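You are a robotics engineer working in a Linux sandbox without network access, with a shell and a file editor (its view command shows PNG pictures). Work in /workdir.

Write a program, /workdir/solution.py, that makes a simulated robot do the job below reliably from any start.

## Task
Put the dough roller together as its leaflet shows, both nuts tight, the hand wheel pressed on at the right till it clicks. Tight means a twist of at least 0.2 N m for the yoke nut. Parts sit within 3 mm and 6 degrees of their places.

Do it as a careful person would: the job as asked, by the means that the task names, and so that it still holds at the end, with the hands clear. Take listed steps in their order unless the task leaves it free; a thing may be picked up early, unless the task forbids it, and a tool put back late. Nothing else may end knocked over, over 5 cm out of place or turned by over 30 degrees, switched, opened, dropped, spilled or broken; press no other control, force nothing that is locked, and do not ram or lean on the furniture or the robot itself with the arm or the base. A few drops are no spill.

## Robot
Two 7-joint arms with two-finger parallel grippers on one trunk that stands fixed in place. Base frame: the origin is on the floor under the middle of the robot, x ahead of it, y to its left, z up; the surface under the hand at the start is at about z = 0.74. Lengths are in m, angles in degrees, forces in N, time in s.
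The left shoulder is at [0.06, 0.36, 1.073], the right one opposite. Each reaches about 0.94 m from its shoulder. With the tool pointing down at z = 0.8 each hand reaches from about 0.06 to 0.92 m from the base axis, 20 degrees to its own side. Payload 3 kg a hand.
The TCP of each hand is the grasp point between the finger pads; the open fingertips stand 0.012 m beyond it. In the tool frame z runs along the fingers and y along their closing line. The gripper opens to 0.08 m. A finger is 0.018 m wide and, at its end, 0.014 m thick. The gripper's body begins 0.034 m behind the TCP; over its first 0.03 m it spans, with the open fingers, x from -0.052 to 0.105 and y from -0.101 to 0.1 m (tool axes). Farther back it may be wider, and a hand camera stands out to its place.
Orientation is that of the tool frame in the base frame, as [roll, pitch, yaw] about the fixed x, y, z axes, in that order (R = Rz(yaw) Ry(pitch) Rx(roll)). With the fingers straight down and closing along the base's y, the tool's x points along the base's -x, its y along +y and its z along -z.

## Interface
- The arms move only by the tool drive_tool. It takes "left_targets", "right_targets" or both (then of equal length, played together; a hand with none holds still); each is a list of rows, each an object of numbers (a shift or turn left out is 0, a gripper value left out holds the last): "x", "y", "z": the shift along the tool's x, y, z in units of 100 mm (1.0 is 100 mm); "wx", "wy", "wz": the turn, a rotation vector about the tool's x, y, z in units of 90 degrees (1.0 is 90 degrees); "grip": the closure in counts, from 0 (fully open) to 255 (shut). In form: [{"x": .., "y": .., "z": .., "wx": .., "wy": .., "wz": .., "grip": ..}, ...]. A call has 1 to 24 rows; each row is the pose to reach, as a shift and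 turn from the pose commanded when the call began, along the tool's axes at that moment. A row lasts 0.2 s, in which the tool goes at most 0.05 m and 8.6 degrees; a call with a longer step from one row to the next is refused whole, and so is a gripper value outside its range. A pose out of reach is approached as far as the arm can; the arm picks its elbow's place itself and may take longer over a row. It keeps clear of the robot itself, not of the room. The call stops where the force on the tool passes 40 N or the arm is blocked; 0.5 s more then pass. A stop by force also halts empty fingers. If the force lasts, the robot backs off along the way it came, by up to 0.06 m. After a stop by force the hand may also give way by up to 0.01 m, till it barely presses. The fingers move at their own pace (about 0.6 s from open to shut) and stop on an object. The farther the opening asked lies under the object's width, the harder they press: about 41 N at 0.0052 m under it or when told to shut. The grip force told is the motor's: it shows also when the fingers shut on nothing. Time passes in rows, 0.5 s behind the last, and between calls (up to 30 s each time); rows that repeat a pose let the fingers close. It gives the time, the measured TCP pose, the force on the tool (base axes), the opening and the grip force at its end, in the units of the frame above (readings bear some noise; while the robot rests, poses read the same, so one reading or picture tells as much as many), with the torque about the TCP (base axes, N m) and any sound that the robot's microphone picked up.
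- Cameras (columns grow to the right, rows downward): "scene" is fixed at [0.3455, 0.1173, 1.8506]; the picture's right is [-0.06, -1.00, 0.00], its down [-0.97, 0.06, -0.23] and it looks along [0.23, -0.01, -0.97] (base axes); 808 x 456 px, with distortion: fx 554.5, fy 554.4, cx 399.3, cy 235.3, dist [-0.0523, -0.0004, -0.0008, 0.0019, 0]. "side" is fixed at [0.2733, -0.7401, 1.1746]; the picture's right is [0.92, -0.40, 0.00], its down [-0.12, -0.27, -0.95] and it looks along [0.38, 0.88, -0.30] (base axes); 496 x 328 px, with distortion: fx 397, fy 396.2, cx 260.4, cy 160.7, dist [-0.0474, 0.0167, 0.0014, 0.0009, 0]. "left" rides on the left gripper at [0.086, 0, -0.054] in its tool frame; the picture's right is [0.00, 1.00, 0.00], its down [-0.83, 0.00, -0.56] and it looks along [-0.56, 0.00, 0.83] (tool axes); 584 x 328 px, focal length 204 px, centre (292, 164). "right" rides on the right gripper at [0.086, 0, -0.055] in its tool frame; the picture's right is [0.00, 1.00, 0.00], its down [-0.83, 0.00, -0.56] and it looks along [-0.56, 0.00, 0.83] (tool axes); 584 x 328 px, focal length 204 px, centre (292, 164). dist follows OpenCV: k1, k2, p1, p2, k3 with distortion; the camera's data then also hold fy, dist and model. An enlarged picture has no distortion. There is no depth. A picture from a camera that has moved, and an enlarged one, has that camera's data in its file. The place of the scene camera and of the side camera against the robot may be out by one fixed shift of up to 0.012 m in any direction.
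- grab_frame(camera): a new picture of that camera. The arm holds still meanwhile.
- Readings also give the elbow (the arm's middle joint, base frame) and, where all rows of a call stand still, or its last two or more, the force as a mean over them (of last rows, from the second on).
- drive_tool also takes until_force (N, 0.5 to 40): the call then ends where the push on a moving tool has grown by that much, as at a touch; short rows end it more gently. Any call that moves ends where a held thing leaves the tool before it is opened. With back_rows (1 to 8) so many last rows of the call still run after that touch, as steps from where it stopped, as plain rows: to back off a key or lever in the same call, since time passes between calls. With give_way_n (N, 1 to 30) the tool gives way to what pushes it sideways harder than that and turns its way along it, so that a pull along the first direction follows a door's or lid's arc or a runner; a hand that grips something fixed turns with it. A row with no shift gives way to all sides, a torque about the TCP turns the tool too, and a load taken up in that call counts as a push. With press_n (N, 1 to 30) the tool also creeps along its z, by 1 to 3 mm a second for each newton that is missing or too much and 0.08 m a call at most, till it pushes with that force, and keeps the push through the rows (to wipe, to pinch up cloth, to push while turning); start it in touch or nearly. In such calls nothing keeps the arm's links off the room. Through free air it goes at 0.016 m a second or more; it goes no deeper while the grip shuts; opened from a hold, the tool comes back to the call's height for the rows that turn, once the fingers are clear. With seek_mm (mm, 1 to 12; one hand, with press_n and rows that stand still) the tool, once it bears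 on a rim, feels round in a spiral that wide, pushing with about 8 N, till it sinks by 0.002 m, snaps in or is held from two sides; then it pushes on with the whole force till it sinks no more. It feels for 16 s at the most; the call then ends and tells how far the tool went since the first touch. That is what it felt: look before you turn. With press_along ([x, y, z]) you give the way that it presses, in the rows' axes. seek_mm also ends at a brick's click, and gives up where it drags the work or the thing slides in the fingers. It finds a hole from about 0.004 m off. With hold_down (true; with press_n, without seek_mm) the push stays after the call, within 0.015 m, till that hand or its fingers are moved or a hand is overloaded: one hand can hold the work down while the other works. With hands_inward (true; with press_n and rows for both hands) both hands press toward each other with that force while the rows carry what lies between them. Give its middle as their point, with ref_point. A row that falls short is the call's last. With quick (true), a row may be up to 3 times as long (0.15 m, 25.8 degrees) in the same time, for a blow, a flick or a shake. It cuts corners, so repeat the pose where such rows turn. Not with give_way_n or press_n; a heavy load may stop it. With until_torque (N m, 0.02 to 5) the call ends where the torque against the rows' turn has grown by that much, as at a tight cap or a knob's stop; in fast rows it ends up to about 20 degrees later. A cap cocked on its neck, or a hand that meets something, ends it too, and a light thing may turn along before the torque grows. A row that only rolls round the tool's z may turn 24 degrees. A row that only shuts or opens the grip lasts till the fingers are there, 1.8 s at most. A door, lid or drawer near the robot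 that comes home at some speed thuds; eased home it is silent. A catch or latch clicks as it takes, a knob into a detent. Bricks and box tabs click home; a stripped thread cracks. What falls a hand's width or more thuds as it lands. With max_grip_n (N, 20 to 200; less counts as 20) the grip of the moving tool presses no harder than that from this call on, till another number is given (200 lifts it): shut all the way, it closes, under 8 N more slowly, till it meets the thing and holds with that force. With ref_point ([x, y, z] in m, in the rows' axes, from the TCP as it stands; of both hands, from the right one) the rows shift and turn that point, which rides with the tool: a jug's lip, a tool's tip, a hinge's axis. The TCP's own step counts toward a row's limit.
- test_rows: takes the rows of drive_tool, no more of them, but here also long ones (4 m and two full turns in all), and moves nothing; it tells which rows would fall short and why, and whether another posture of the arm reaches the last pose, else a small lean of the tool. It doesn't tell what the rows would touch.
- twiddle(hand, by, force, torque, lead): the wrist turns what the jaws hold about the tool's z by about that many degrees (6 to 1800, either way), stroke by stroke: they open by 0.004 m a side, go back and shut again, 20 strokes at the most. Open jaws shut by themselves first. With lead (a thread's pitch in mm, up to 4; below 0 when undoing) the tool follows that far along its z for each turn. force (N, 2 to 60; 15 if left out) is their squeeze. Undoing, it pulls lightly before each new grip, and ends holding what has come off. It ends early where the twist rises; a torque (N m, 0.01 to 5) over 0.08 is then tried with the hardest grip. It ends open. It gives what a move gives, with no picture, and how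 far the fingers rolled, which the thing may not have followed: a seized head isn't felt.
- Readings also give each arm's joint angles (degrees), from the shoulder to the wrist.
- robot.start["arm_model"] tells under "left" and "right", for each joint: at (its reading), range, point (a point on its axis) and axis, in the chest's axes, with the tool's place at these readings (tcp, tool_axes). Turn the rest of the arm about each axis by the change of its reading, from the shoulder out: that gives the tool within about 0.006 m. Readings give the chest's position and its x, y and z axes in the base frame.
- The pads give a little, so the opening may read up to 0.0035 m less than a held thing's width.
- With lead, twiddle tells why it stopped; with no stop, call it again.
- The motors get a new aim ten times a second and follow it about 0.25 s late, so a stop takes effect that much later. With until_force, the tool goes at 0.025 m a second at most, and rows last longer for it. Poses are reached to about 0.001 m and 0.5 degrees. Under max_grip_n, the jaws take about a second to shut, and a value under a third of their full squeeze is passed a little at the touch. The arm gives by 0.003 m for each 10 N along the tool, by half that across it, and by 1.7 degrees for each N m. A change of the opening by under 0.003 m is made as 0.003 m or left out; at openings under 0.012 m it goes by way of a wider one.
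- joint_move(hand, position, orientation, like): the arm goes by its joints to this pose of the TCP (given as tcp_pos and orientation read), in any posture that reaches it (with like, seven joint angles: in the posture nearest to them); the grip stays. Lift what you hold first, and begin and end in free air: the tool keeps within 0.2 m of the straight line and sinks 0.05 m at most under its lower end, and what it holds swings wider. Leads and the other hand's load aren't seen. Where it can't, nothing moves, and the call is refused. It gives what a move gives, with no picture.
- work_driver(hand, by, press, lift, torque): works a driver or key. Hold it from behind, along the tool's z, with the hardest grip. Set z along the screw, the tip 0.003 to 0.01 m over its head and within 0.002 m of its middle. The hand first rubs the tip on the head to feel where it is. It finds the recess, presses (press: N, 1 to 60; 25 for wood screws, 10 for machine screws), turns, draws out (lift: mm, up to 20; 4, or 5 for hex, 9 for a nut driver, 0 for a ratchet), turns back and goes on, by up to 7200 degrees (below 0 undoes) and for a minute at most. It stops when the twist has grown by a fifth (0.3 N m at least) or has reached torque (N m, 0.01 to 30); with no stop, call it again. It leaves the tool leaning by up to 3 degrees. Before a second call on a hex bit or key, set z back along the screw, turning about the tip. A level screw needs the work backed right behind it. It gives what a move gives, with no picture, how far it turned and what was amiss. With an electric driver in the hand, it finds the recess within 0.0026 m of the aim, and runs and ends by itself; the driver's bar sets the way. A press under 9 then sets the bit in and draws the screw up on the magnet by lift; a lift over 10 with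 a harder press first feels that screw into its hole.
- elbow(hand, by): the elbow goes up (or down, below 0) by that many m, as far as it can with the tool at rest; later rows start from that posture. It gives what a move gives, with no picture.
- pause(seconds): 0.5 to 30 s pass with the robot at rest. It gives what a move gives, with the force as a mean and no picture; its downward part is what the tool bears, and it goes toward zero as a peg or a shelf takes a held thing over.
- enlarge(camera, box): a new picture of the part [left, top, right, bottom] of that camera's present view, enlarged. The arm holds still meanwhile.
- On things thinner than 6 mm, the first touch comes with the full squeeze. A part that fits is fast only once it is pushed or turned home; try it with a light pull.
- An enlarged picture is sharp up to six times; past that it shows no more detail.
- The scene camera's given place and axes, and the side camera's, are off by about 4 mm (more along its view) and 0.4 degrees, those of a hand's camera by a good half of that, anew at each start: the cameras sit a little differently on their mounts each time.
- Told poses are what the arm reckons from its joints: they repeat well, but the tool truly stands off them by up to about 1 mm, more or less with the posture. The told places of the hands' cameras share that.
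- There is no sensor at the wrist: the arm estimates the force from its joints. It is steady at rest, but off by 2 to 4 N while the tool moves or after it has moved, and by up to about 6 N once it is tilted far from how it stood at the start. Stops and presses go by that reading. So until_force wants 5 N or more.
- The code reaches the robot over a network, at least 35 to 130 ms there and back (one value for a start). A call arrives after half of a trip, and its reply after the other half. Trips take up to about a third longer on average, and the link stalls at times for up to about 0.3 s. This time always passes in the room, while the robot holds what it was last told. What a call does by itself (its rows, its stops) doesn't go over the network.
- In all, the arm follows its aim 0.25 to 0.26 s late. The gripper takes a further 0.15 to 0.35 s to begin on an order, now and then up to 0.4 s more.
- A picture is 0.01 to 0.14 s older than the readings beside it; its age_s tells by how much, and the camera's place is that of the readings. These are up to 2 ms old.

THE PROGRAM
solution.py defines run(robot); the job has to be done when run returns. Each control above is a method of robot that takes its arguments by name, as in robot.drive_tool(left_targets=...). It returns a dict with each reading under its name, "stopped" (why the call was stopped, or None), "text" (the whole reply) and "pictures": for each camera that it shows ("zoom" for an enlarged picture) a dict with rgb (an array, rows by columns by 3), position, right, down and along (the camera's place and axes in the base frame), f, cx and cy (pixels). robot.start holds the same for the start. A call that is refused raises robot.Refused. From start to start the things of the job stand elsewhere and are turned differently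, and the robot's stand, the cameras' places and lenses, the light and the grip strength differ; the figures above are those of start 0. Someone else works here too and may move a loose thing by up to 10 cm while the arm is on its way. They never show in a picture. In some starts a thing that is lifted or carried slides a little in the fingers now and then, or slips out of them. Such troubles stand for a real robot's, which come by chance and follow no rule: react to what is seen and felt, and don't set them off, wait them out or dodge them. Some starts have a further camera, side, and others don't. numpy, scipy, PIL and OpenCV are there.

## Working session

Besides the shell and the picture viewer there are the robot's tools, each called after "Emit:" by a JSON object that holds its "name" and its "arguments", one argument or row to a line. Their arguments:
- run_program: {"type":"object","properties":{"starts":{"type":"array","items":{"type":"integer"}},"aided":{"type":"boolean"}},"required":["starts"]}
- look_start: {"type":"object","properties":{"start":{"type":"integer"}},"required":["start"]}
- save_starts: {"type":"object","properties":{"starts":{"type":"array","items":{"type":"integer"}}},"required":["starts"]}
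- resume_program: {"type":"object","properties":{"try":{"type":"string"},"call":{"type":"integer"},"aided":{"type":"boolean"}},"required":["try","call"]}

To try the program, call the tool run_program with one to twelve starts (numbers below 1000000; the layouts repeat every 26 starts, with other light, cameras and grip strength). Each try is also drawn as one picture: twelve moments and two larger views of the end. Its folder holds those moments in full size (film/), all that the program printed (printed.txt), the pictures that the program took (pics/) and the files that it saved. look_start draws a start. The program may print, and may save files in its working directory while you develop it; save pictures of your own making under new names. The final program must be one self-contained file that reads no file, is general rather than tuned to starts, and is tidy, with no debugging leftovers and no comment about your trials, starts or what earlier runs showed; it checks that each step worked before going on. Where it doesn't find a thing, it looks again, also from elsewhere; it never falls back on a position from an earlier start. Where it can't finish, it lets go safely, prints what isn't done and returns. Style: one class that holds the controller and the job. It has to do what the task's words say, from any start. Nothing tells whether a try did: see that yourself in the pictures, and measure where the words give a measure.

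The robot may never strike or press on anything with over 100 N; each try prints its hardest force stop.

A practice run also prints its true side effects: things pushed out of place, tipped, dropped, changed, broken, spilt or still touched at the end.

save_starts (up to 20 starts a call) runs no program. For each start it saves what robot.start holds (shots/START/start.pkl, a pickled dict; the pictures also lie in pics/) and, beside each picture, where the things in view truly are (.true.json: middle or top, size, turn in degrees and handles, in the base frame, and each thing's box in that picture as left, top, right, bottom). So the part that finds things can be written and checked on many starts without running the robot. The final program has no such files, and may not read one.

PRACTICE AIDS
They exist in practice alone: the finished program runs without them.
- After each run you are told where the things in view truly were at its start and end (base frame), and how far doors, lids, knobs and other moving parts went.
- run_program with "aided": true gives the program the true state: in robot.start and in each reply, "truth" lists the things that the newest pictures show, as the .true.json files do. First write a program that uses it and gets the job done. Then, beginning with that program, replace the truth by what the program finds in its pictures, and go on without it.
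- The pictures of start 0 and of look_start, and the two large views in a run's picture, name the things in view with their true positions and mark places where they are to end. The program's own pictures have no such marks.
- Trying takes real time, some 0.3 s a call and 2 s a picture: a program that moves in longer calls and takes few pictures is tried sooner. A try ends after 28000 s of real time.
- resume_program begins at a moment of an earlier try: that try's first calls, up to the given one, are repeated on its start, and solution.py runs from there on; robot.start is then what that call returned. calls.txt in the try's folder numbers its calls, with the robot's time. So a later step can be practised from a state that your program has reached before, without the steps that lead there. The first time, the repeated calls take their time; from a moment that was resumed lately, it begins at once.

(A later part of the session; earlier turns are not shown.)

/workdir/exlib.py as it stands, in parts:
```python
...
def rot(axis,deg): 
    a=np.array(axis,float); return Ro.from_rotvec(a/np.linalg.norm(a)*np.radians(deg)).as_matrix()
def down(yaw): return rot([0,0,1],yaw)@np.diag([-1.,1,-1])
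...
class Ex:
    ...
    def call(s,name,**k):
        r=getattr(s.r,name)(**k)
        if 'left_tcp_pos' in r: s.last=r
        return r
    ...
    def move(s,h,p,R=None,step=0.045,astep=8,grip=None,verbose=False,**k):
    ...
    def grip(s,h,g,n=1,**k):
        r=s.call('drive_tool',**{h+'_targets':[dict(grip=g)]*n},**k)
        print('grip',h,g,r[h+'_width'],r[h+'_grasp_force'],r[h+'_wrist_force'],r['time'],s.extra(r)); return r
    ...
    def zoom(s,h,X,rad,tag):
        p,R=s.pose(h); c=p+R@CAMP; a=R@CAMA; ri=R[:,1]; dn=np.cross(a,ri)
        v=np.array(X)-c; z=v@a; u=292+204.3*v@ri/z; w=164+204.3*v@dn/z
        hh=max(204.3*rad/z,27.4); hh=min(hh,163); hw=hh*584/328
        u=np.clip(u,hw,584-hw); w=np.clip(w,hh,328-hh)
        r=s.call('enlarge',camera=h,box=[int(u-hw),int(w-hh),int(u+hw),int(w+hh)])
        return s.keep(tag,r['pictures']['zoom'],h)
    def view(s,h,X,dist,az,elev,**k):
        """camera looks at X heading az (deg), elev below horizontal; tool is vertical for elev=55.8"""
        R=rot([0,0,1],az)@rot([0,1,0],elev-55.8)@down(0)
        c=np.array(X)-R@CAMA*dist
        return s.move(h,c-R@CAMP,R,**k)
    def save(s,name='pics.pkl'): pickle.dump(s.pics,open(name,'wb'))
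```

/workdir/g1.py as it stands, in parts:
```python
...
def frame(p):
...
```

View /workdir/v/a.png

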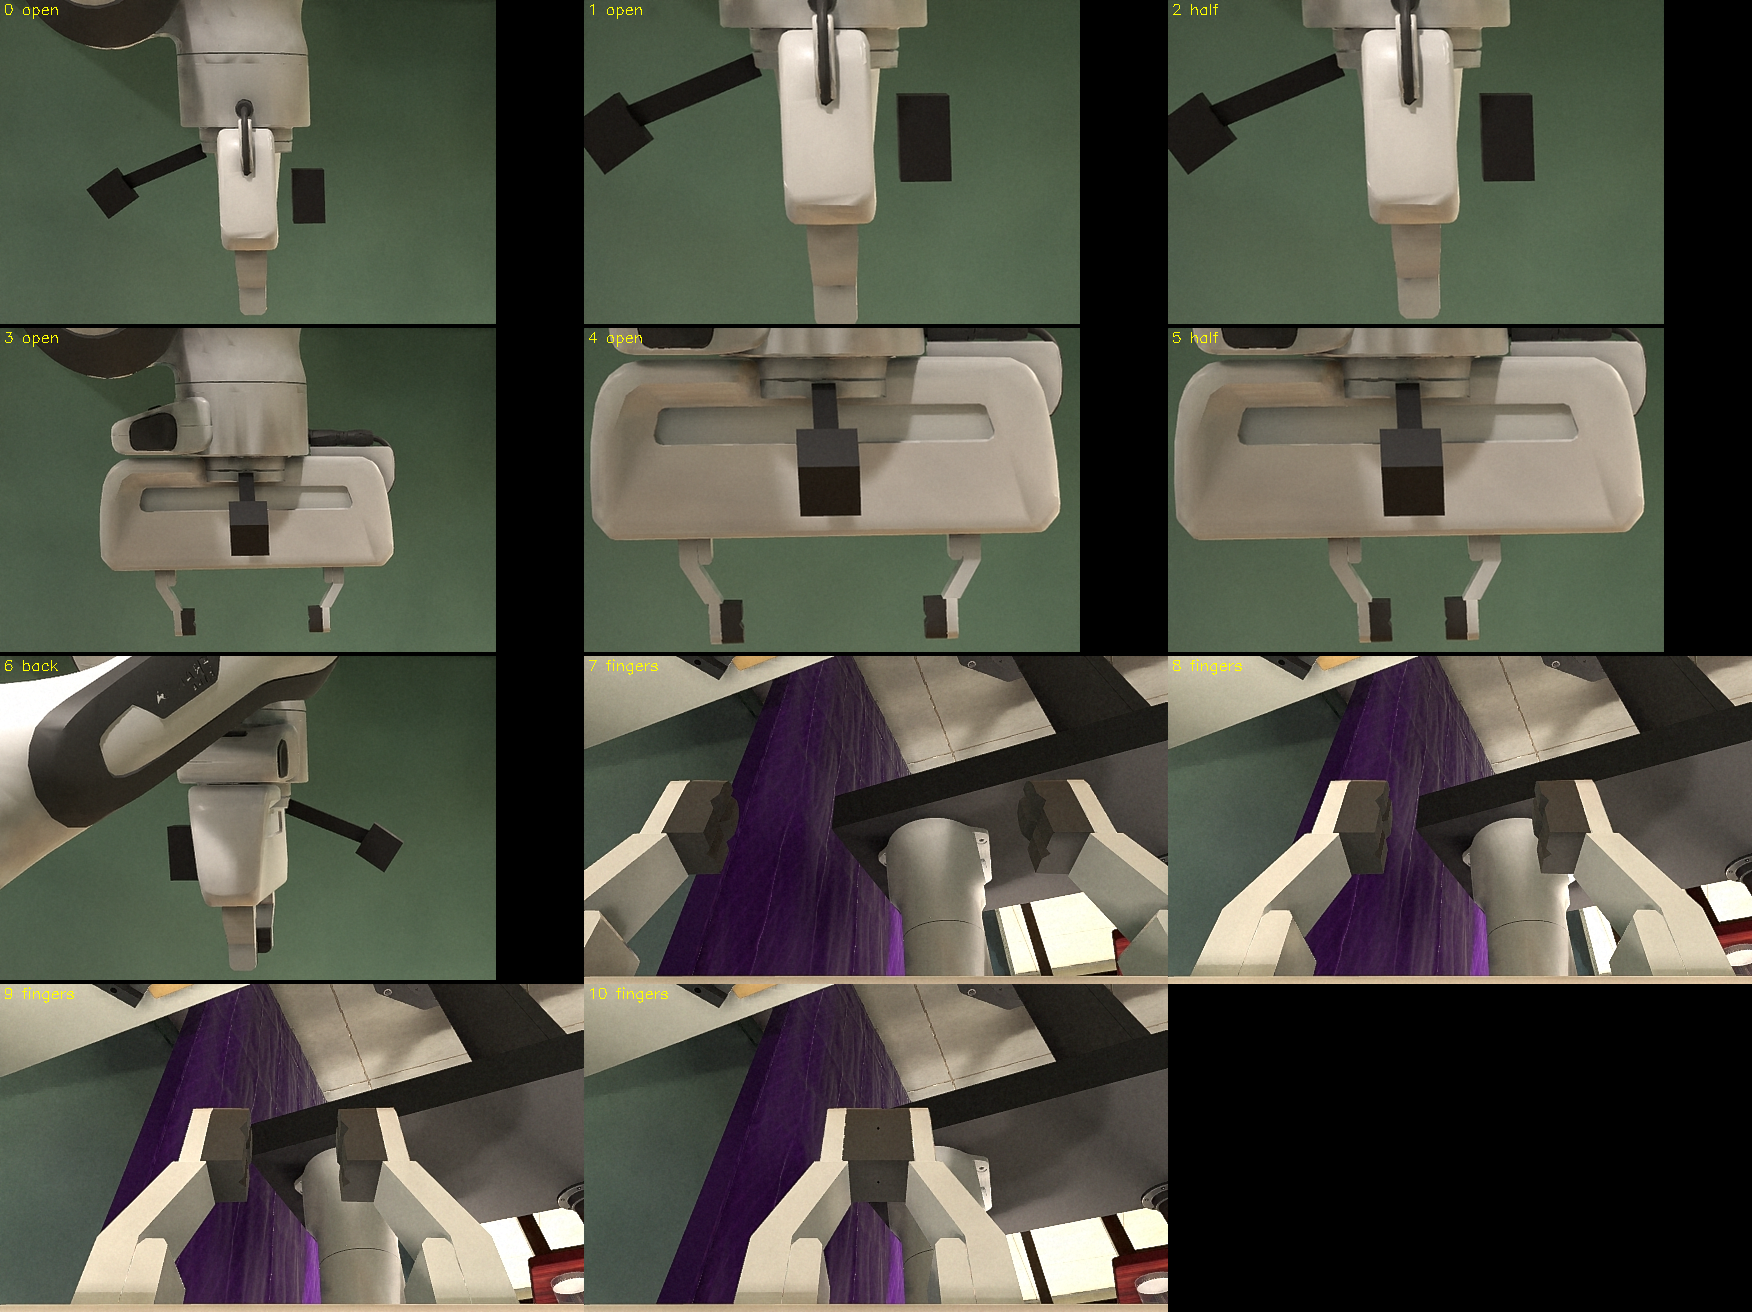

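```bash
cd /workdir
mkdir -p src; cat > src/a_geometry.py <<'EOF'
"""Assemble the dough roller as its leaflet shows.

Lengths are in mm and angles in degrees; poses are 4 x 4 matrices. Every part has an edge model
that is fitted to the hand cameras' pictures, and grasps are planned against a height map of what
stands on the table.
"""
from itertools import product
from types import SimpleNamespace as Record

import cv2
import numpy as np
from scipy import fft
from scipy.spatial.transform import Rotation

# ---------------------------------------------------------------------------------------- poses

X, Y, Z = AXES = np.eye(3)
SAME = np.eye(4)
inv = np.linalg.inv
norm = np.linalg.norm


def pose(place=(0, 0, 0), axes=AXES):
    result = np.eye(4)
    result[:3, :3], result[:3, 3] = axes, place
    return result


def shift(x=0.0, y=0.0, z=0.0):
    return pose((x, y, z))


def turn(axis, angle):
    return pose(axes=cv2.Rodrigues(np.radians(angle) * np.asarray(axis, float))[0])


def motion(step):
    """The pose for a shift (first three values) and a rotation vector (last three)."""
    return pose(step[:3], turn(step[3:], 1.0)[:3, :3])


def step_of(move):
    return np.r_[move[:3, 3], Rotation.from_matrix(move[:3, :3]).as_rotvec(degrees=True)]


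def gap(first, second):
    """Distance and angle between two poses."""
    step = step_of(inv(first) @ second)
    return norm(step[:3]), norm(step[3:])


def apply(where, points):
    return np.asarray(points, float) @ where[:3, :3].T + where[:3, 3]


def heading(vector):
    return np.degrees(np.arctan2(vector[1], vector[0]))


def wrap(angle):
    return (angle + 180) % 360 - 180


DOWN = turn(Y, 180)


EOF
cat > src/b_shapes.py <<'EOF'
# --------------------------------------------------------------------------------------- shapes
# A shape has edges (rows of point and direction), boxes (two corners) and rods (start, axis,
# radius, length). Boxes and rods hide edges and stand in the hand's way.

def line(start, end, spacing=1.5):
    start, end = np.array(start, float), np.array(end, float)
    length = norm(end - start)
    count = max(2, round(length / spacing))
    along = 0.7 + (length - 1.4) * (np.arange(count) + 0.5) / count
    direction = (end - start) / length
    return np.c_[start + along[:, None] * direction, np.tile(direction, (count, 1))]


def arc(centre, axis, radius, first=0, last=360, spacing=1.5):
    count = max(6, round(np.radians(last - first) * radius / spacing))
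    angle = np.radians(first + (np.arange(count) + 0.5) / count * (last - first))[:, None]
    u, v = AXES[(axis + 1) % 3], AXES[(axis + 2) % 3]
    return np.c_[centre + radius * (np.cos(angle) * u + np.sin(angle) * v),
                 np.cos(angle) * v - np.sin(angle) * u]


def corners(box):
    return np.array(list(product(*zip(*box))), float)


def outline(box, spacing=1.5):
    points = corners(box)
    return np.vstack([line(points[i], points[i | bit], spacing)
                      for i in range(8) for bit in (1, 2, 4) if not i & bit])


def shape(edges=(), boxes=(), rods=(), outlined=None):
    """The first `outlined` rods (all if None) also show their silhouettes."""
    boxes = np.sort(np.array(boxes, float).reshape(-1, 2, 3), axis=1)
    rods = [(np.array(start, float), *rest) for start, *rest in rods]
    ends = [corners(box) for box in boxes]
    for start, axis, radius, length in rods:
        across = radius * (1 - AXES[axis])
        ends.append(np.array([start - across, start + across + length * AXES[axis]]))
    ends = np.vstack(ends)
    bounds = np.array([ends.min(0), ends.max(0)])
    return Record(edges=np.vstack([np.empty((0, 6)), *edges]), boxes=boxes, rods=rods,
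                  outlined=rods[:outlined], bounds=bounds, radius=norm(ends, axis=1).max())


SIGNS = list(product((-1, 1), repeat=2))
SLOT_X, SLOT_Z = 75.0, 44.7
PIN_Y, PILLAR_Z, PIN_Z, STUD_Z = 19.2, 110.6, 122.0, 132.0
POST_X, POST_Y, POST_Z, POST_PIN_Z = 52.0, 48.0, 77.7, 89.0
BEARING_H, SPACER_H, YOKE_H, NUT_H, CHUTE_H = 22.0, 36.6, 12.0, 14.0, 14.0
STUB_START, STUB_END, HUB_X = 90.0, 108.0, -11.8
BOARD_SIZE = np.array([760.0, 340.0, 12.0])


def frame_shape():
    """Origin under the base; the studs are at the back (+y) and the wheel goes to the right (+x)."""
    boxes = [[(-94.6, -74.4, 1.5), (94.6, 74.4, 14)]]
    edges, rods = [outline(boxes[0], 4)], []
    for i, j in SIGNS:
        pillar = [(i * 69, j * 12.5, 14), (i * 81, j * 26, PILLAR_Z)]
        post = [(i * 46.2, j * 32.2, 14), (i * 57.7, j * 63.7, POST_Z)]
        boxes += [pillar, post, [(i * 69, 0, 14), (i * 81, j * 12.5, SLOT_Z)]]
        upright = outline(pillar, 2.5)
        edges += [upright[(abs(upright[:, 1]) > 13) | (upright[:, 2] > SLOT_Z)], outline(post, 2.5),
                  line((i * (SLOT_X + 6 * j), -12.5, SLOT_Z), (i * (SLOT_X + 6 * j), 12.5, SLOT_Z))]
        for foot, top in (((i * SLOT_X, j * PIN_Y, PILLAR_Z), STUD_Z if j > 0 else PIN_Z),
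                          ((i * POST_X, j * POST_Y, POST_Z), POST_PIN_Z)):
            rods.append((foot, 2, 3.0, top - foot[2] - 1))
            edges.append(arc((*foot[:2], top), 2, 2.0))
    return shape(edges, boxes, rods)


def block_shape(height, grooved):
    """An H-shaped block that slides between two pillars, with grooves in the given end faces."""
    top, groove = height / 2, 6.2
    floor = -top + groove * (-1 in grooved)
    boxes, edges = [[(-6.9, -11.7, floor), (6.9, 11.7, top - groove)]], []
    for i, j in SIGNS:
        boxes += [[(i * 6.9, j * groove, -top), (i * 11.85, j * 16.9, top)],
                  [(0, j * groove, -top), (i * 6.9, j * 11.7, top)],
                  [(i * 6.9, 0, floor), (i * 11.85, j * groove, top - groove)]]
        path = [(0, 11.7), (6.9, 11.7), (6.9, 16.9), (11.85, 16.9)]
        edges += [line((i * x, j * y, -top), (i * x, j * y, top)) for x, y in path[1:]]
        for end in (-1, 1):
            rim = path + ([(11.85, groove), (0, groove)] if end in grooved else [(11.85, 0)])
            points = [(i * x, j * y, end * top) for x, y in rim]
            edges += [line(a, b) for a, b in zip(points, points[1:])]
    for i, end in product((-1, 1), grooved):
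        edges.append(arc((i * 11.85, 0, end * (top + 0.3)), 0, groove + 0.1, 95 + 90 * end, 265 + 90 * end))
    return shape(edges, boxes)


def roller_shape(stub):
    rods = [((-62, 0, 0), 0, 18.0, 124), ((-90, 0, 0), 0, 6.0, 28), ((62, 0, 0), 0, 6.0, 28)]
    edges = [arc((i * x, 0, 0), 0, radius) for i in (-1, 1) for x, radius in ((62, 17.8), (89.6, 5.8))]
    if stub:
        rods.append(((STUB_START, 0, 0), 0, 4.9, STUB_END - STUB_START))
        edges.append(arc((STUB_END - 0.5, 0, 0), 0, 4.6))
    return shape(edges, rods=rods)


def yoke_shape():
    box = [(-9.7, -30, -YOKE_H / 2), (9.7, 30, YOKE_H / 2)]
    holes = [arc((0, j * PIN_Y, k * YOKE_H / 2), 2, 3.65, spacing=0.8) for j, k in SIGNS]
    return shape([outline(box), *holes], [box])


def nut_shape():
    edges = [arc((0, 0, k * z), 2, radius, spacing=spacing) for k in (-1, 1)
             for z, radius, spacing in ((7, 13.25, 1.2), (7, 4.1, 0.8), (6, 14.0, 2.0))]
    return shape(edges, rods=[((0, 0, -6), 2, 14.0, 12), ((0, 0, -7), 2, 13.2, NUT_H)], outlined=1)


def chute_shape():
    low, plate = -CHUTE_H / 2, 2.8 - CHUTE_H / 2
    boxes, edges = [[(-45.1, -27.9, low), (45.1, 27.9, plate)]], []
    for i in (-1, 1):
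        boxes.append([(i * 45.1, -27.9, low), (i * 59, 27.9, -low)])
        edges += [outline(boxes[-1], 2), line((i * 45.1, -27.9, plate), (i * 45.1, 27.9, plate), 2),
                  line((-45.1, i * 27.9, plate), (45.1, i * 27.9, plate), 2),
                  *(arc((i * POST_X, 0, z), 2, 3.7, spacing=1.0) for z in (low, -low))]
    return shape(edges, boxes)


def wheel_shape():
    """Axis along x, the handle on the +x side. A ring of short rods stands for the rim."""
    rods = [((HUB_X, 0, 0), 0, 12.0, 7.5 - HUB_X)]
    rods += [((-7.5, 36 * np.cos(a), 36 * np.sin(a)), 0, 3.6, 15) for a in np.radians(range(0, 360, 9))]
    edges = [arc((x, 0, 0), 0, radius) for x in (HUB_X, 7.5) for radius in (12.0, 5.45)]
    edges += [arc((i * x, 0, 0), 0, radius, spacing=2.5)
              for i in (-1, 1) for x, radius in ((5.5, 40.0), (7.55, 38.0), (7.55, 32.0))]
    return shape(edges, rods=rods, outlined=1)


def hand_shape(width):
    """The gripper in its tool frame, at the given opening."""
    half = width / 2
    boxes = [[(-21, -101, -60), (21, 101, -34)], [(-29, -101, -150), (29, 101, -60)],
             [(-52, -21, -86), (-27, 21, -48)], [(76, -13, -84), (111, 13, -48)],
             [(28, -6, -104), (80, 6, -68)], [(-46, -46, -210), (46, 46, -105)]]
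    for j in (-1, 1):
        boxes += [[(-9, j * half, -7), (9, j * (half + 14), 12)],
                  [(-10, j * (half + 8), -13), (10, j * (half + 19), -6)],
                  [(-10.5, j * (half + 12), -19), (10.5, j * (half + 23.5), -13)],
                  [(-10.5, j * (half + 12), -34), (10.5, j * (half + 26.5), -19)]]
    return shape(boxes=boxes)


def hidden(body, points, eye):
    """Which points the body hides from the eye, all in the body's own frame."""
    rays = eye - points + 1e-9
    low = (body.boxes[:, 0, None] + 0.15 - points) / rays
    high = (body.boxes[:, 1, None] - 0.15 - points) / rays
    enter, leave = np.minimum(low, high).max(2), np.maximum(low, high).min(2)
    result = ((enter < leave) & (leave > 0) & (enter < 1)).any(0)
    for start, axis, radius, length in body.rods:
        offset, across = points - start, 1 - AXES[axis]
        a, b = rays ** 2 @ across, (offset * rays) @ across
        spread = b * b - a * (offset ** 2 @ across - (radius - 0.15) ** 2)
        root = np.sqrt(np.maximum(spread, 0))
        ends = (np.array([[0.15], [length - 0.15]]) - offset[:, axis]) / rays[:, axis]
        enter, leave = np.maximum((-b - root) / a, ends.min(0)), np.minimum((root - b) / a, ends.max(0))
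        result |= (enter < leave) & (leave > 0) & (enter < 1)
    return result


def seen_edges(body, eye):
    """The edges and silhouettes that show from the eye, in the body's own frame."""
    edges = [body.edges]
    for start, axis, radius, length in body.outlined:
        toward = (eye - start) * (1 - AXES[axis])
        distance = max(norm(toward), radius)
        toward, ratio = toward / distance, radius / distance
        aside = np.cross(AXES[axis], toward) * np.sqrt(1 - ratio ** 2)
        for side in (-1, 1):
            foot = start + radius * (ratio * toward + side * aside)
            edges.append(line(foot, foot + length * AXES[axis], 1.5 + length / 100))
    edges = np.vstack(edges)
    return edges[~hidden(body, edges[:, :3], eye)]


EOF
cat > kin_test.py <<'EOF'
import pickle,numpy as np
exec(open('src/a_geometry.py').read())
EOF
cat > ex3.py <<'EOF'
def run(robot):
    e=Ex(robot)
    e.move('right',[0.32,-0.42,1.2],down(0),verbose=True); print(e.last['right_joint angles'])
    p,R=e.pose('left')
    def test(P,Rr):
        d=R.T@(np.array(P)-p)*10; w=Ro.from_matrix(R.T@Rr).as_rotvec(degrees=True)/90
        return e.call('test_rows',left_targets=[dict(zip(['x','y','z','wx','wy','wz'],map(float,[*d,*w])))])['text']
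    for z in(0.77,0.9,1.0):
        for x in (0.82,0.84,0.86,0.88): print(z,x,test([x,0.36,z],down(0)))
        for x in (0.22,0.26,0.30): print(z,x,test([x,0.36,z],down(0)))
    for x in (0.92,0.94,0.96,0.98): print('lean30',x,test([x,0.36,0.77],rot([0,1,0],-30)@down(0)))
    F=np.array([0.687,0.064,0.752]); RF=rot([0,0,1],140.5)
    e.move('left',F+RF@[0.125,0.0,0.2],down(-39.5),verbose=True,grip=255)
    e.move('left',F+RF@[0.11,0.019,0.105],down(-39.5),verbose=True)
    e.call('pause',seconds=1)
    for k in range(12):
        r=e.move('left',F+RF@[0.092-0.002*k,0.019,0.105],down(-39.5)); print(RF.T@(e.pose('left')[0]-F),RF.T@r['left_wrist_force'],r['left_torque'])
    e.move('left',F+RF@[0.125,0.0,0.2],down(-39.5),verbose=True,grip=0)
    X=np.array([0.765,0.345,0.775])
    e.move('left',X+[0,0,0.15],down(90),verbose=True); e.move('left',X,down(90),verbose=True,grip=60); print(e.call('pause',seconds=1)['left_wrist_force']); e.grip('left',255)
    e.move('left',X+[0,0,0.05],down(90),verbose=True); r=e.call('pause',seconds=1); print(r['left_wrist_force'],r['left_torque'])
    e.zoom('left',e.pose('left')[0],0.08,'held')
    e.move('left',X+[0,0,0.001],down(90),verbose=True); e.grip('left',60); e.move('left',X+[0,0,0.05],down(90),verbose=True)
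    e.save()
EOF
cat exlib.py ex3.py > solution.py
```

```text
(no output)
```

Emit:
{"name": "run_program", "arguments": {
  "starts": [0]
}}

```text
start 0: the program ran to its end; ended at 36 s after 52 calls; force stops 0; side effects: none; picture: runs/005_start0/film.png
truly, at the start (base frame, m): roller frame middle [0.687, 0.064, 0.818], turned 141.0 degrees; drive roller middle [0.765, 0.336, 0.772], turned 0.0 degrees; pressure roller middle [0.695, 0.345, 0.772], turned 0.0 degrees; bronze bearing middle [0.844, 0.387, 0.752], turned -153.0 degrees; blue spacer middle [0.503, 0.071, 0.77], turned 132.0 degrees; roller yoke middle [0.768, -0.199, 0.758], turned -80.0 degrees; dough chute middle [0.533, 0.428, 0.759], turned 118.0 degrees; bronze bearing middle [0.669, 0.213, 0.763], turned -171.0 degrees; blue spacer middle [0.527, 0.15, 0.77], turned -107.0 degrees; roller yoke middle [0.514, -0.054, 0.758], turned 123.0 degrees; dough chute middle [0.537, -0.184, 0.759], turned -40.0 degrees; yoke nut middle [0.658, -0.085, 0.759], turned -29.0 degrees; yoke nut middle [0.636, -0.209, 0.759], turned -163.0 degrees; hand wheel middle [0.746, -0.276, 0.792], turned 180.0 degrees
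truly, at the end (base frame, m): roller frame middle [0.702, 0.052, 0.818], turned 142.0 degrees; drive roller middle [0.765, 0.335, 0.772], turned 0.0 degrees; pressure roller middle [0.695, 0.345, 0.772], turned 0.0 degrees; bronze bearing middle [0.844, 0.387, 0.752], turned -153.0 degrees; blue spacer middle [0.503, 0.071, 0.77], turned 132.0 degrees; roller yoke middle [0.768, -0.199, 0.758], turned -80.0 degrees; dough chute middle [0.533, 0.428, 0.759], turned 118.0 degrees; bronze bearing middle [0.669, 0.213, 0.763], turned -171.0 degrees; blue spacer middle [0.527, 0.15, 0.77], turned -107.0 degrees; roller yoke middle [0.514, -0.054, 0.758], turned 123.0 degrees; dough chute middle [0.537, -0.184, 0.759], turned -40.0 degrees; yoke nut middle [0.658, -0.085, 0.759], turned -29.0 degrees; yoke nut middle [0.636, -0.209, 0.759], turned -163.0 degrees; hand wheel middle [0.746, -0.276, 0.792], turned 180.0 degrees; dough roller leaflet middle [0.959, 0.109, 0.873], turned -89.0 degrees; dough roller board middle [0.645, 0.07, 0.755], turned -90.0 degrees
allow a turn about the tool's z of: [230.0, -170.0]"]
[0.0908 0.0187 0.1046] [-0.4359 -0.1001  0.4   ] [0.08, 0.03, 0.14]
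[0.0906 0.019  0.105 ] [ 1.3347  0.5819 -0.4   ] [0.02, -0.18, 0.02]
[0.0901 0.0188 0.1047] [8.977  0.2722 2.4   ] [-0.15, -0.08, 0.08]
move left [0.6086 0.104  0.857 ] -> [0.6055 0.1068 0.8566] aerr 0.46 F [-16.2, 13.6, 3.8] T [-0.23, -0.11, 0.06] w 0.0 None [] ["left joints allow a turn about the tool's z of: [230.0, -170.0]"]
[0.0901 0.0188 0.1046] [21.151  -0.1896  3.8   ] [-0.23, -0.11, 0.06]
[0.0846 0.0194 0.1048] [22.226   2.1221  4.1   ] [0.14, -0.28, 0.16]
[0.0819 0.0188 0.1044] [20.2824  2.5934  2.8   ] [0.05, -0.1, 0.13]
[0.0807 0.0191 0.1047] [22.8527  1.9908  2.9   ] [-0.03, -0.09, 0.11]
[0.0774 0.0191 0.1048] [21.0686  1.168   3.8   ] [-0.01, -0.04, 0.17]
[0.0751 0.0193 0.1048] [18.8434  1.6664  2.4   ] [0.1, -0.05, 0.08]
[0.075  0.0193 0.1049] [21.054   3.2295  1.4   ] [0.13, -0.1, 0.06]
[0.0717 0.0187 0.1054] [19.175   1.4214  1.6   ] [0.02, 0.14, 0.13]
[0.0701 0.0189 0.1056] [21.0415  0.8865  4.1   ] [-0.08, 0.15, 0.07]
move left [0.5905 0.1435 0.952 ] -> [0.5957 0.1395 0.9536] aerr 0.73 F [1.2, 0.1, 0.4] T [-0.06, 0.06, 0.19] w 0.08 None [] ["left joints allow a turn about the tool's z of: [200.0, -140.0]"]
move left [0.765 0.345 0.925] -> [0.7655 0.3445 0.9242] aerr 0.10 F [-0.5, 0.8, 1.0] T [0.04, 0.0, -0.01] w 0.08 None [] ["left joints allow a turn about the tool's z of: [320.0, -40.0]"]
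move left [0.765 0.345 0.775] -> [0.7653 0.3456 0.7756] aerr 0.20 F [-0.3, 0.1, 0.9] T [0.02, -0.02, 0.11] w 0.061 None [] ["left joints allow a turn about the tool's z of: [330.0, -50.0]"]
[-0.3, 0.1, 0.8]
grip left 255 0.0352 41.1 [-0.2, 0.1, 0.8] 29.2 ["left joints allow a turn about the tool's z of: [330.0, -50.0]"]
move left [0.765 0.345 0.825] -> [0.7642 0.3455 0.8246] aerr 0.30 F [0.0, 0.9, -3.0] T [0.0, -0.02, 0.07] w 0.0352 None [] ["left joints allow a turn about the tool's z of: [330.0, -50.0]"]
[-0.4, 0.1, -3.0] [0.09, -0.08, 0.08]
move left [0.765 0.345 0.776] -> [0.7649 0.345  0.7756] aerr 0.22 F [-0.1, 0.2, -3.1] T [0.03, -0.05, 0.08] w 0.0354 None [] ["left joints allow a turn about the tool's z of: [330.0, -50.0]"]
grip left 60 0.0612 0.1 [-0.3, -0.3, 0.1] 34.0 ["left joints allow a turn about the tool's z of: [330.0, -50.0]"]
move left [0.765 0.345 0.825] -> [0.7651 0.3448 0.8243] aerr 0.37 F [0.1, -0.6, 1.1] T [0.17, -0.02, 0.11] w 0.0612 None [] ["left joints allow a turn about the tool's z of: [330.0, -50.0]"]
```

```bash
cd /workdir; d=$(ls -d runs/* | tail -1); cut -c1-220 $d/printed.txt
```

```text
move right [ 0.32 -0.42  1.2 ] -> [ 0.3197 -0.4204  1.1988] aerr 0.37 F [0.7, 1.0, 0.2] T [-0.01, 0.0, -0.04] w 0.08 None [] ["right joints allow a turn about the tool's z of: [200.0, -270.0]"]
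[3.1, -55.1, -10.2, 144.1, -8.1, 90.3, -3.0]
0.77 0.82 every row is in reach
0.77 0.84 every row is in reach
0.77 0.86 every row is in reach
0.77 0.88 left hand would fall short: row 1 (row 1: the arm is stretched; short by 0.024 m and 0.0 degrees; no clear posture reaches the last pose from here; it does with the tool turned by [0.0, -30.0, 0.0] degrees abou
0.77 0.22 left hand would fall short: row 1 (row 1: joint 4 at its end (1 is at the shoulder); short by 0.16 m and 0.0 degrees; no clear posture reaches the last pose from here; it does with the tool turned by [0.0, 30.0
0.77 0.26 left hand would fall short: row 1 (row 1: joint 4 at its end (1 is at the shoulder); short by 0.109 m and 0.0 degrees; no clear posture reaches the last pose from here; it does with the tool turned by [-11.0, 1
0.77 0.3 every row is in reach
0.9 0.82 every row is in reach
0.9 0.84 every row is in reach
0.9 0.86 every row is in reach
0.9 0.88 left hand would fall short: row 1 (row 1: the arm is stretched; short by 0.016 m and 0.0 degrees; no clear posture reaches the last pose from here; it does with the tool turned by [21.0, -21.0, 0.0] degrees abou
0.9 0.22 left hand would fall short: row 1 (row 1: the arm would meet the robot's body; short by 0.102 m and 0.0 degrees; another posture of the arm reaches the last pose)
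0.9 0.26 left hand would fall short: row 1 (row 1: the arm would meet the robot's body; short by 0.072 m and 0.0 degrees; another posture of the arm reaches the last pose)
0.9 0.3 left hand would fall short: row 1 (row 1: joint 2, 4 at its end (1 is at the shoulder); short by 0.018 m and 0.0 degrees; another posture of the arm reaches the last pose)
1.0 0.82 every row is in reach
1.0 0.84 every row is in reach
1.0 0.86 left hand would fall short: row 1 (row 1: the arm is stretched; short by 0.006 m and 0.0 degrees; no clear posture reaches the last pose from here; it does with the tool turned by [21.0, -21.0, 0.0] degrees abou
1.0 0.88 left hand would fall short: row 1 (row 1: the arm is stretched; short by 0.029 m and 0.0 degrees; no clear posture reaches the last pose from here; it does with the tool turned by [0.0, -30.0, 0.0] degrees about
1.0 0.22 left hand would fall short: row 1 (row 1: the arm would meet the robot's body; short by 0.052 m and 0.0 degrees; no clear posture reaches the last pose from here; it does with the tool turned by [-21.0, 21.0, 0.
1.0 0.26 left hand would fall short: row 1 (row 1: the arm would meet the robot's body; short by 0.021 m and 0.0 degrees; no clear posture reaches the last pose from here; it does with the tool turned by [-11.0, 11.0, 0.
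1.0 0.3 every row is in reach
lean30 0.92 every row is in reach
lean30 0.94 every row is in reach
lean30 0.96 left hand would fall short: row 1 (row 1: the arm is stretched; short by 0.025 m and 1.0 degrees; no clear posture reaches the last pose from here)
lean30 0.98 left hand would fall short: row 1 (row 1: the arm is stretched; short by 0.049 m and 2.0 degrees; no clear posture reaches the last pose from here)
move left [0.5905 0.1435 0.952 ] -> [0.5901 0.1431 0.9526] aerr 0.32 F [-0.1, 1.1, 0.2] T [-0.1, -0.01, 0.06] w 0.0 None [] ["left joints allow a turn about the tool's z of: [200.0, -140.0]"]
move left [0.59   0.1193 0.857 ] -> [0.5907 0.1195 0.8576] aerr 0.35 F [0.8, 0.3, 0.3] T [0.08, -0.01, 0.08] w 0.0 None [] ["left joints allow a turn about the tool's z of: [230.0, -170.0]"]
[0.0908 0.0187 0.1046] [-0.4359 -0.1001  0.4   ] [0.08, 0.03, 0.14]
[0.0906 0.019  0.105 ] [ 1.3347  0.5819 -0.4   ] [0.02, -0.18, 0.02]
[0.0901 0.0188 0.1047] [8.977  0.2722 2.4   ] [-0.15, -0.08, 0.08]
move left [0.6086 0.104  0.857 ] -> [0.6055 0.1068 0.8566] aerr 0.46 F [-16.2, 13.6, 3.8] T [-0.23, -0.11, 0.06] w 0.0 None [] ["left joints allow a turn about the tool's z of: [230.0, -170.0]"]
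[0.0901 0.0188 0.1046] [21.151  -0.1896  3.8   ] [-0.23, -0.11, 0.06]
[0.0846 0.0194 0.1048] [22.226   2.1221  4.1   ] [0.14, -0.28, 0.16]
[0.0819 0.0188 0.1044] [20.2824  2.5934  2.8   ] [0.05, -0.1, 0.13]
[0.0807 0.0191 0.1047] [22.8527  1.9908  2.9   ] [-0.03, -0.09, 0.11]
[0.0774 0.0191 0.1048] [21.0686  1.168   3.8   ] [-0.01, -0.04, 0.17]
[0.0751 0.0193 0.1048] [18.8434  1.6664  2.4   ] [0.1, -0.05, 0.08]
[0.075  0.0193 0.1049] [21.054   3.2295  1.4   ] [0.13, -0.1, 0.06]
[0.0717 0.0187 0.1054] [19.175   1.4214  1.6   ] [0.02, 0.14, 0.13]
[0.0701 0.0189 0.1056] [21.0415  0.8865  4.1   ] [-0.08, 0.15, 0.07]
move left [0.5905 0.1435 0.952 ] -> [0.5957 0.1395 0.9536] aerr 0.73 F [1.2, 0.1, 0.4] T [-0.06, 0.06, 0.19] w 0.08 None [] ["left joints allow a turn about the tool's z of: [200.0, -140.0]"]
move left [0.765 0.345 0.925] -> [0.7655 0.3445 0.9242] aerr 0.10 F [-0.5, 0.8, 1.0] T [0.04, 0.0, -0.01] w 0.08 None [] ["left joints allow a turn about the tool's z of: [320.0, -40.0]"]
move left [0.765 0.345 0.775] -> [0.7653 0.3456 0.7756] aerr 0.20 F [-0.3, 0.1, 0.9] T [0.02, -0.02, 0.11] w 0.061 None [] ["left joints allow a turn about the tool's z of: [330.0, -50.0]"]
[-0.3, 0.1, 0.8]
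grip left 255 0.0352 41.1 [-0.2, 0.1, 0.8] 29.2 ["left joints allow a turn about the tool's z of: [330.0, -50.0]"]
move left [0.765 0.345 0.825] -> [0.7642 0.3455 0.8246] aerr 0.30 F [0.0, 0.9, -3.0] T [0.0, -0.02, 0.07] w 0.0352 None [] ["left joints allow a turn about the tool's z of: [330.0, -50.0]"]
[-0.4, 0.1, -3.0] [0.09, -0.08, 0.08]
move left [0.765 0.345 0.776] -> [0.7649 0.345  0.7756] aerr 0.22 F [-0.1, 0.2, -3.1] T [0.03, -0.05, 0.08] w 0.0354 None [] ["left joints allow a turn about the tool's z of: [330.0, -50.0]"]
grip left 60 0.0612 0.1 [-0.3, -0.3, 0.1] 34.0 ["left joints allow a turn about the tool's z of: [330.0, -50.0]"]
move left [0.765 0.345 0.825] -> [0.7651 0.3448 0.8243] aerr 0.37 F [0.1, -0.6, 1.1] T [0.17, -0.02, 0.11] w 0.0612 None [] ["left joints allow a turn about the tool's z of: [330.0, -50.0]"]
```

```bash
cd /workdir
cat > src/c_vision.py <<'EOF'
# --------------------------------------------------------------------------------------- vision

def project(picture, points):
    """Pixels and depths of points in the base frame."""
    local = (np.asarray(points, float) - picture.view[:3, 3]) @ picture.view[:3, :3]
    depth = np.maximum(local[..., 2], 1.0)
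    return local[..., :2] / depth[..., None] * picture.f + picture.centre, depth


def on_level(picture, pixel, level):
    """Where the ray through a pixel meets a level plane."""
    ray = picture.view[:3, :3] @ np.r_[(np.asarray(pixel) - picture.centre) / picture.f, 1]
    return picture.view[:3, 3] + ray * (level - picture.view[2, 3]) / min(ray[2], -1e-3)


def inside(picture, pixels, margin=3):
    return ((pixels > margin) & (pixels < np.array(picture.rgb.shape[1::-1]) - 1 - margin)).all(-1)


def slopes(rgb):
    """Colour gradients, with dark regions brightened."""
    image = cv2.GaussianBlur(16 * np.sqrt(rgb.astype(np.float32) + 8), (0, 0), 0.9)
    return cv2.Sobel(image, -1, 1, 0) / 8, cv2.Sobel(image, -1, 0, 1) / 8


def firmness(slope):
    """From 0 for noise and soft shadows to 1 for a clear edge."""
    return slope ** 2 / (slope ** 2 + 16)


def edge_field(rgb):
    """Per pixel a complex number: the edge's firmness and twice its normal's angle."""
    across, down = slopes(rgb)
    field = ((across + 1j * down) ** 2).sum(2)
    return (field * firmness(np.sqrt(abs(field))) / (abs(field) + 1e-6)).astype(np.complex64)


def edge_pixels(picture, body, where, others=()):
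    """The points, pixels, depths and pixel normals of a body's edges as a picture shows them."""
    eye = picture.view[:3, 3]
    edges = seen_edges(body, apply(inv(where), eye))
    points = apply(where, edges[:, :3])
    pixels, depth = project(picture, points)
    along = project(picture, points + edges[:, 3:] @ where[:3, :3].T * 0.1)[0] - pixels
    length = norm(along, axis=1)
    keep = length * depth > 0.025 * picture.f
    for other, place in others:
        back = inv(place)
        keep[keep] = ~hidden(other, apply(back, points[keep]), apply(back, eye))
    return points[keep], pixels[keep], depth[keep], along[keep, ::-1] * (-1, 1) / length[keep, None]


def probe(picture, body, where, others, reach):
    """Search across each edge of the body, `reach` mm either way, for edges in the picture."""
    points, pixels, depth, normals = edge_pixels(picture, body, where, [*others, *picture.fingers])
    keep = inside(picture, pixels)
    if keep.sum() < 8:
        return None
    points, pixels, depth, normals = points[keep], pixels[keep], depth[keep], normals[keep]
    grain = np.median(depth) / picture.f
    span = int(np.clip(reach / grain, 3, 30))
    offsets = np.arange(-span, span + 1.0)
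    spots = (pixels[:, None] + normals[:, None] * offsets[:, None]).astype(np.float32)
    across, down = (cv2.remap(slope, spots, None, cv2.INTER_LINEAR) for slope in picture.slopes)
    nx, ny = normals[:, 0, None, None], normals[:, 1, None, None]
    slope = np.maximum(norm(across * nx + down * ny, axis=2) - 1.5 * norm(across * ny - down * nx, axis=2), 0)
    before, middle, after = slope[:, :-2], slope[:, 1:-1], slope[:, 2:]
    peak = (middle >= before) & (middle > after)
    fine = np.where(peak, 0.5 * (after - before) / np.maximum(2 * middle - before - after, 1e-6), 0)
    return Record(points=points, depth=depth, normals=normals, pixels=pixels, grain=grain,
                  offsets=(offsets[1:-1] + fine) * depth[:, None] / picture.f,
                  weights=peak * firmness(middle))


def support(pictures, body, where, others=()):
    """The share of the body's visible edges that the pictures confirm."""
    marks = []
    for picture in pictures:
        found = probe(picture, body, where, others, 1.5)
        if found:
            leeway = max(0.35, 0.9 * found.grain)
            marks.append((found.weights * np.exp(-0.5 * (found.offsets / leeway) ** 2)).max(1))
    marks = np.concatenate([[], *marks])
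    return marks.sum() / max(len(marks), 30)


def edge_rows(picture, found, where):
    """How the edges move in the picture with the body (six columns) and with the camera (six)."""
    slant = ((found.pixels - picture.centre) * found.normals).sum(1) / picture.f
    local = np.c_[found.normals, -slant]
    world = local @ picture.view[:3, :3].T
    arms = apply(inv(picture.view), found.points)
    return np.c_[world, np.radians(np.cross(found.points - where[:3, 3], world)),
                 -local, -np.radians(np.cross(arms, local))]


def fit(pictures, body, where, slack, others=(), reaches=(3, 1.5, 0.8), axes=AXES, camera_slack=0.0):
    """Move a body till its edges lie on those in the pictures.

    `slack` tells how far it may shift along and turn about `axes`. With `camera_slack` the camera
    may move on its mount too, and the pictures' views are corrected.
    """
    spread = np.zeros((12, 12))
    spread[:3, :3], spread[3:6, 3:6] = axes * slack[:3], axes * slack[3:]
    spread[6:, 6:] = np.diag(np.ones(6) * camera_slack)
    moved = np.zeros(12)
    for reach in reaches:
        probes = [(picture, probe(picture, body, where, others, reach)) for picture in pictures]
        probes = [(edge_rows(picture, found, where) @ spread, found) for picture, found in probes if found]
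        step = np.zeros(12)
        for share in np.geomspace(0.5, 0.17, 7):
            normal, pull = np.eye(12), -moved
            for rows, found in probes:
                width = max(share * reach, 0.7 * found.grain, 0.15)
                near = found.weights * np.exp(-0.5 * ((found.offsets - (rows @ step)[:, None]) / width) ** 2)
                total = near.sum(1)
                weight = total / (total + 0.15) / (0.5 + 1.5 * found.grain) ** 2
                normal = normal + rows.T @ (rows * weight[:, None])
                pull = pull + rows.T @ (weight * (near * found.offsets).sum(1) / (total + 1e-9))
            step = np.linalg.solve(normal, pull)
        moved = moved + step
        step = spread @ step
        where = pose(where[:3, 3] + step[:3], turn(step[3:6], 1.0)[:3, :3] @ where[:3, :3])
        for picture in pictures if np.any(camera_slack) else ():
            picture.view = picture.view @ motion(step[6:])
    return where


def scan(picture, body, guesses, reach, grain, count=4):
    """Slide each guessed pose up to `reach` mm over the picture; give the best poses."""
    middle, depth = project(picture, guesses[0][:3, 3])
    scale = min(1.0, depth / picture.f / grain)
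    per_mm = picture.f * scale / depth
    span = int(reach * per_mm) + 1
    size = fft.next_fast_len(int(2.5 * body.radius * per_mm) + 2 * span + 8)
    small = cv2.resize(picture.rgb, None, fx=scale, fy=scale, interpolation=cv2.INTER_AREA)
    corner = np.round(middle * scale - size / 2)
    patch = cv2.warpAffine(small, np.c_[np.eye(2), -corner], (size, size), borderMode=cv2.BORDER_REPLICATE)
    field = edge_field(patch)
    spectrum = fft.fft2(field)
    results = []
    for guess in guesses:
        _, pixels, _, normals = edge_pixels(picture, body, guess)
        cells = np.round((pixels + 0.5) * scale - 0.5 - corner).astype(int) % size
        template = np.zeros((size, size), np.complex64)
        template[cells[:, 1], cells[:, 0]] = (normals @ (1, 1j)) ** 2
        match = fft.ifft2(spectrum * fft.fft2(template).conj()).real
        match = np.roll(match, span, (0, 1))[:2 * span + 1, :2 * span + 1]
        row, column = np.unravel_index(match.argmax(), match.shape)
        pixel = project(picture, guess[:3, 3])[0] + (np.array([column, row]) - span) / scale
        results.append((match.max() / (np.count_nonzero(template) + 20),
                        pose(on_level(picture, pixel, guess[2, 3]), guess[:3, :3])))
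    results.sort(key=lambda result: -result[0])
    best = []
    for _, where in results:
        if all(gap(where, other)[0] > 3 * grain or gap(where, other)[1] > 17 for other in best):
            best.append(where)
            if len(best) == count:
                break
    return best


EOF
cat > ex4.py <<'EOF'
def run(robot):
    e=Ex(robot); T={t['name']:t for t in robot.start['truth']}
    truth=list(robot.start['truth'])
    def wide(cam):
        r=e.call('grab_frame',camera=cam); truth.extend(r.get('truth',[])); e.keep('wide',r['pictures'][cam],cam if cam!='scene' else None)
    for c in('scene','left','right'): e.keep('start',robot.start['pictures'][c],c if c!='scene' else None)
    e.move('right',[0.33,-0.42,1.17],down(0)); e.move('left',[0.33,0.42,1.17],down(0))
    r=e.call('enlarge',camera='scene',box=[0,0,808,456]); e.keep('scene',r['pictures']['zoom']); truth.extend(r['truth'])
    wide('left'); wide('right')
    T={t['name']:t for t in truth}; d=T['drive roller']; yaw=round(d['yaw']/45)*45; RB=rot([0,0,1],yaw); B=np.array(d['centre'])-RB@[0.12,0.266,0.02]
    cur='left'
    for lat in(0.27,0,-0.27):
        c=B+RB@[-0.10,lat,0.33]
        h='left' if c[1]>0 else 'right'
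        if h!=cur: e.move(cur,[0.33,0.42,1.17],down(0)); cur=h
        s=np.array([0.06,0.36 if h=='left' else -0.36]); dd=c[:2]-s; L=np.linalg.norm(dd); c[:2]=s+dd/L*np.clip(L,0.27,0.62)
        e.move(h,c+RB@[0.085,0,-0.04],RB@rot([0,1,0],12)@down(0))
        wide(h)
        for bk in(-0.1,0.06,0.2):
            e.zoom(h,B+RB@[bk,lat,0.01],0.11,'tile')
    pickle.dump((e.pics,truth,B,yaw),open('survey.pkl','wb'))
EOF
cat exlib.py ex4.py > solution.py
```

```text
(no output)
```

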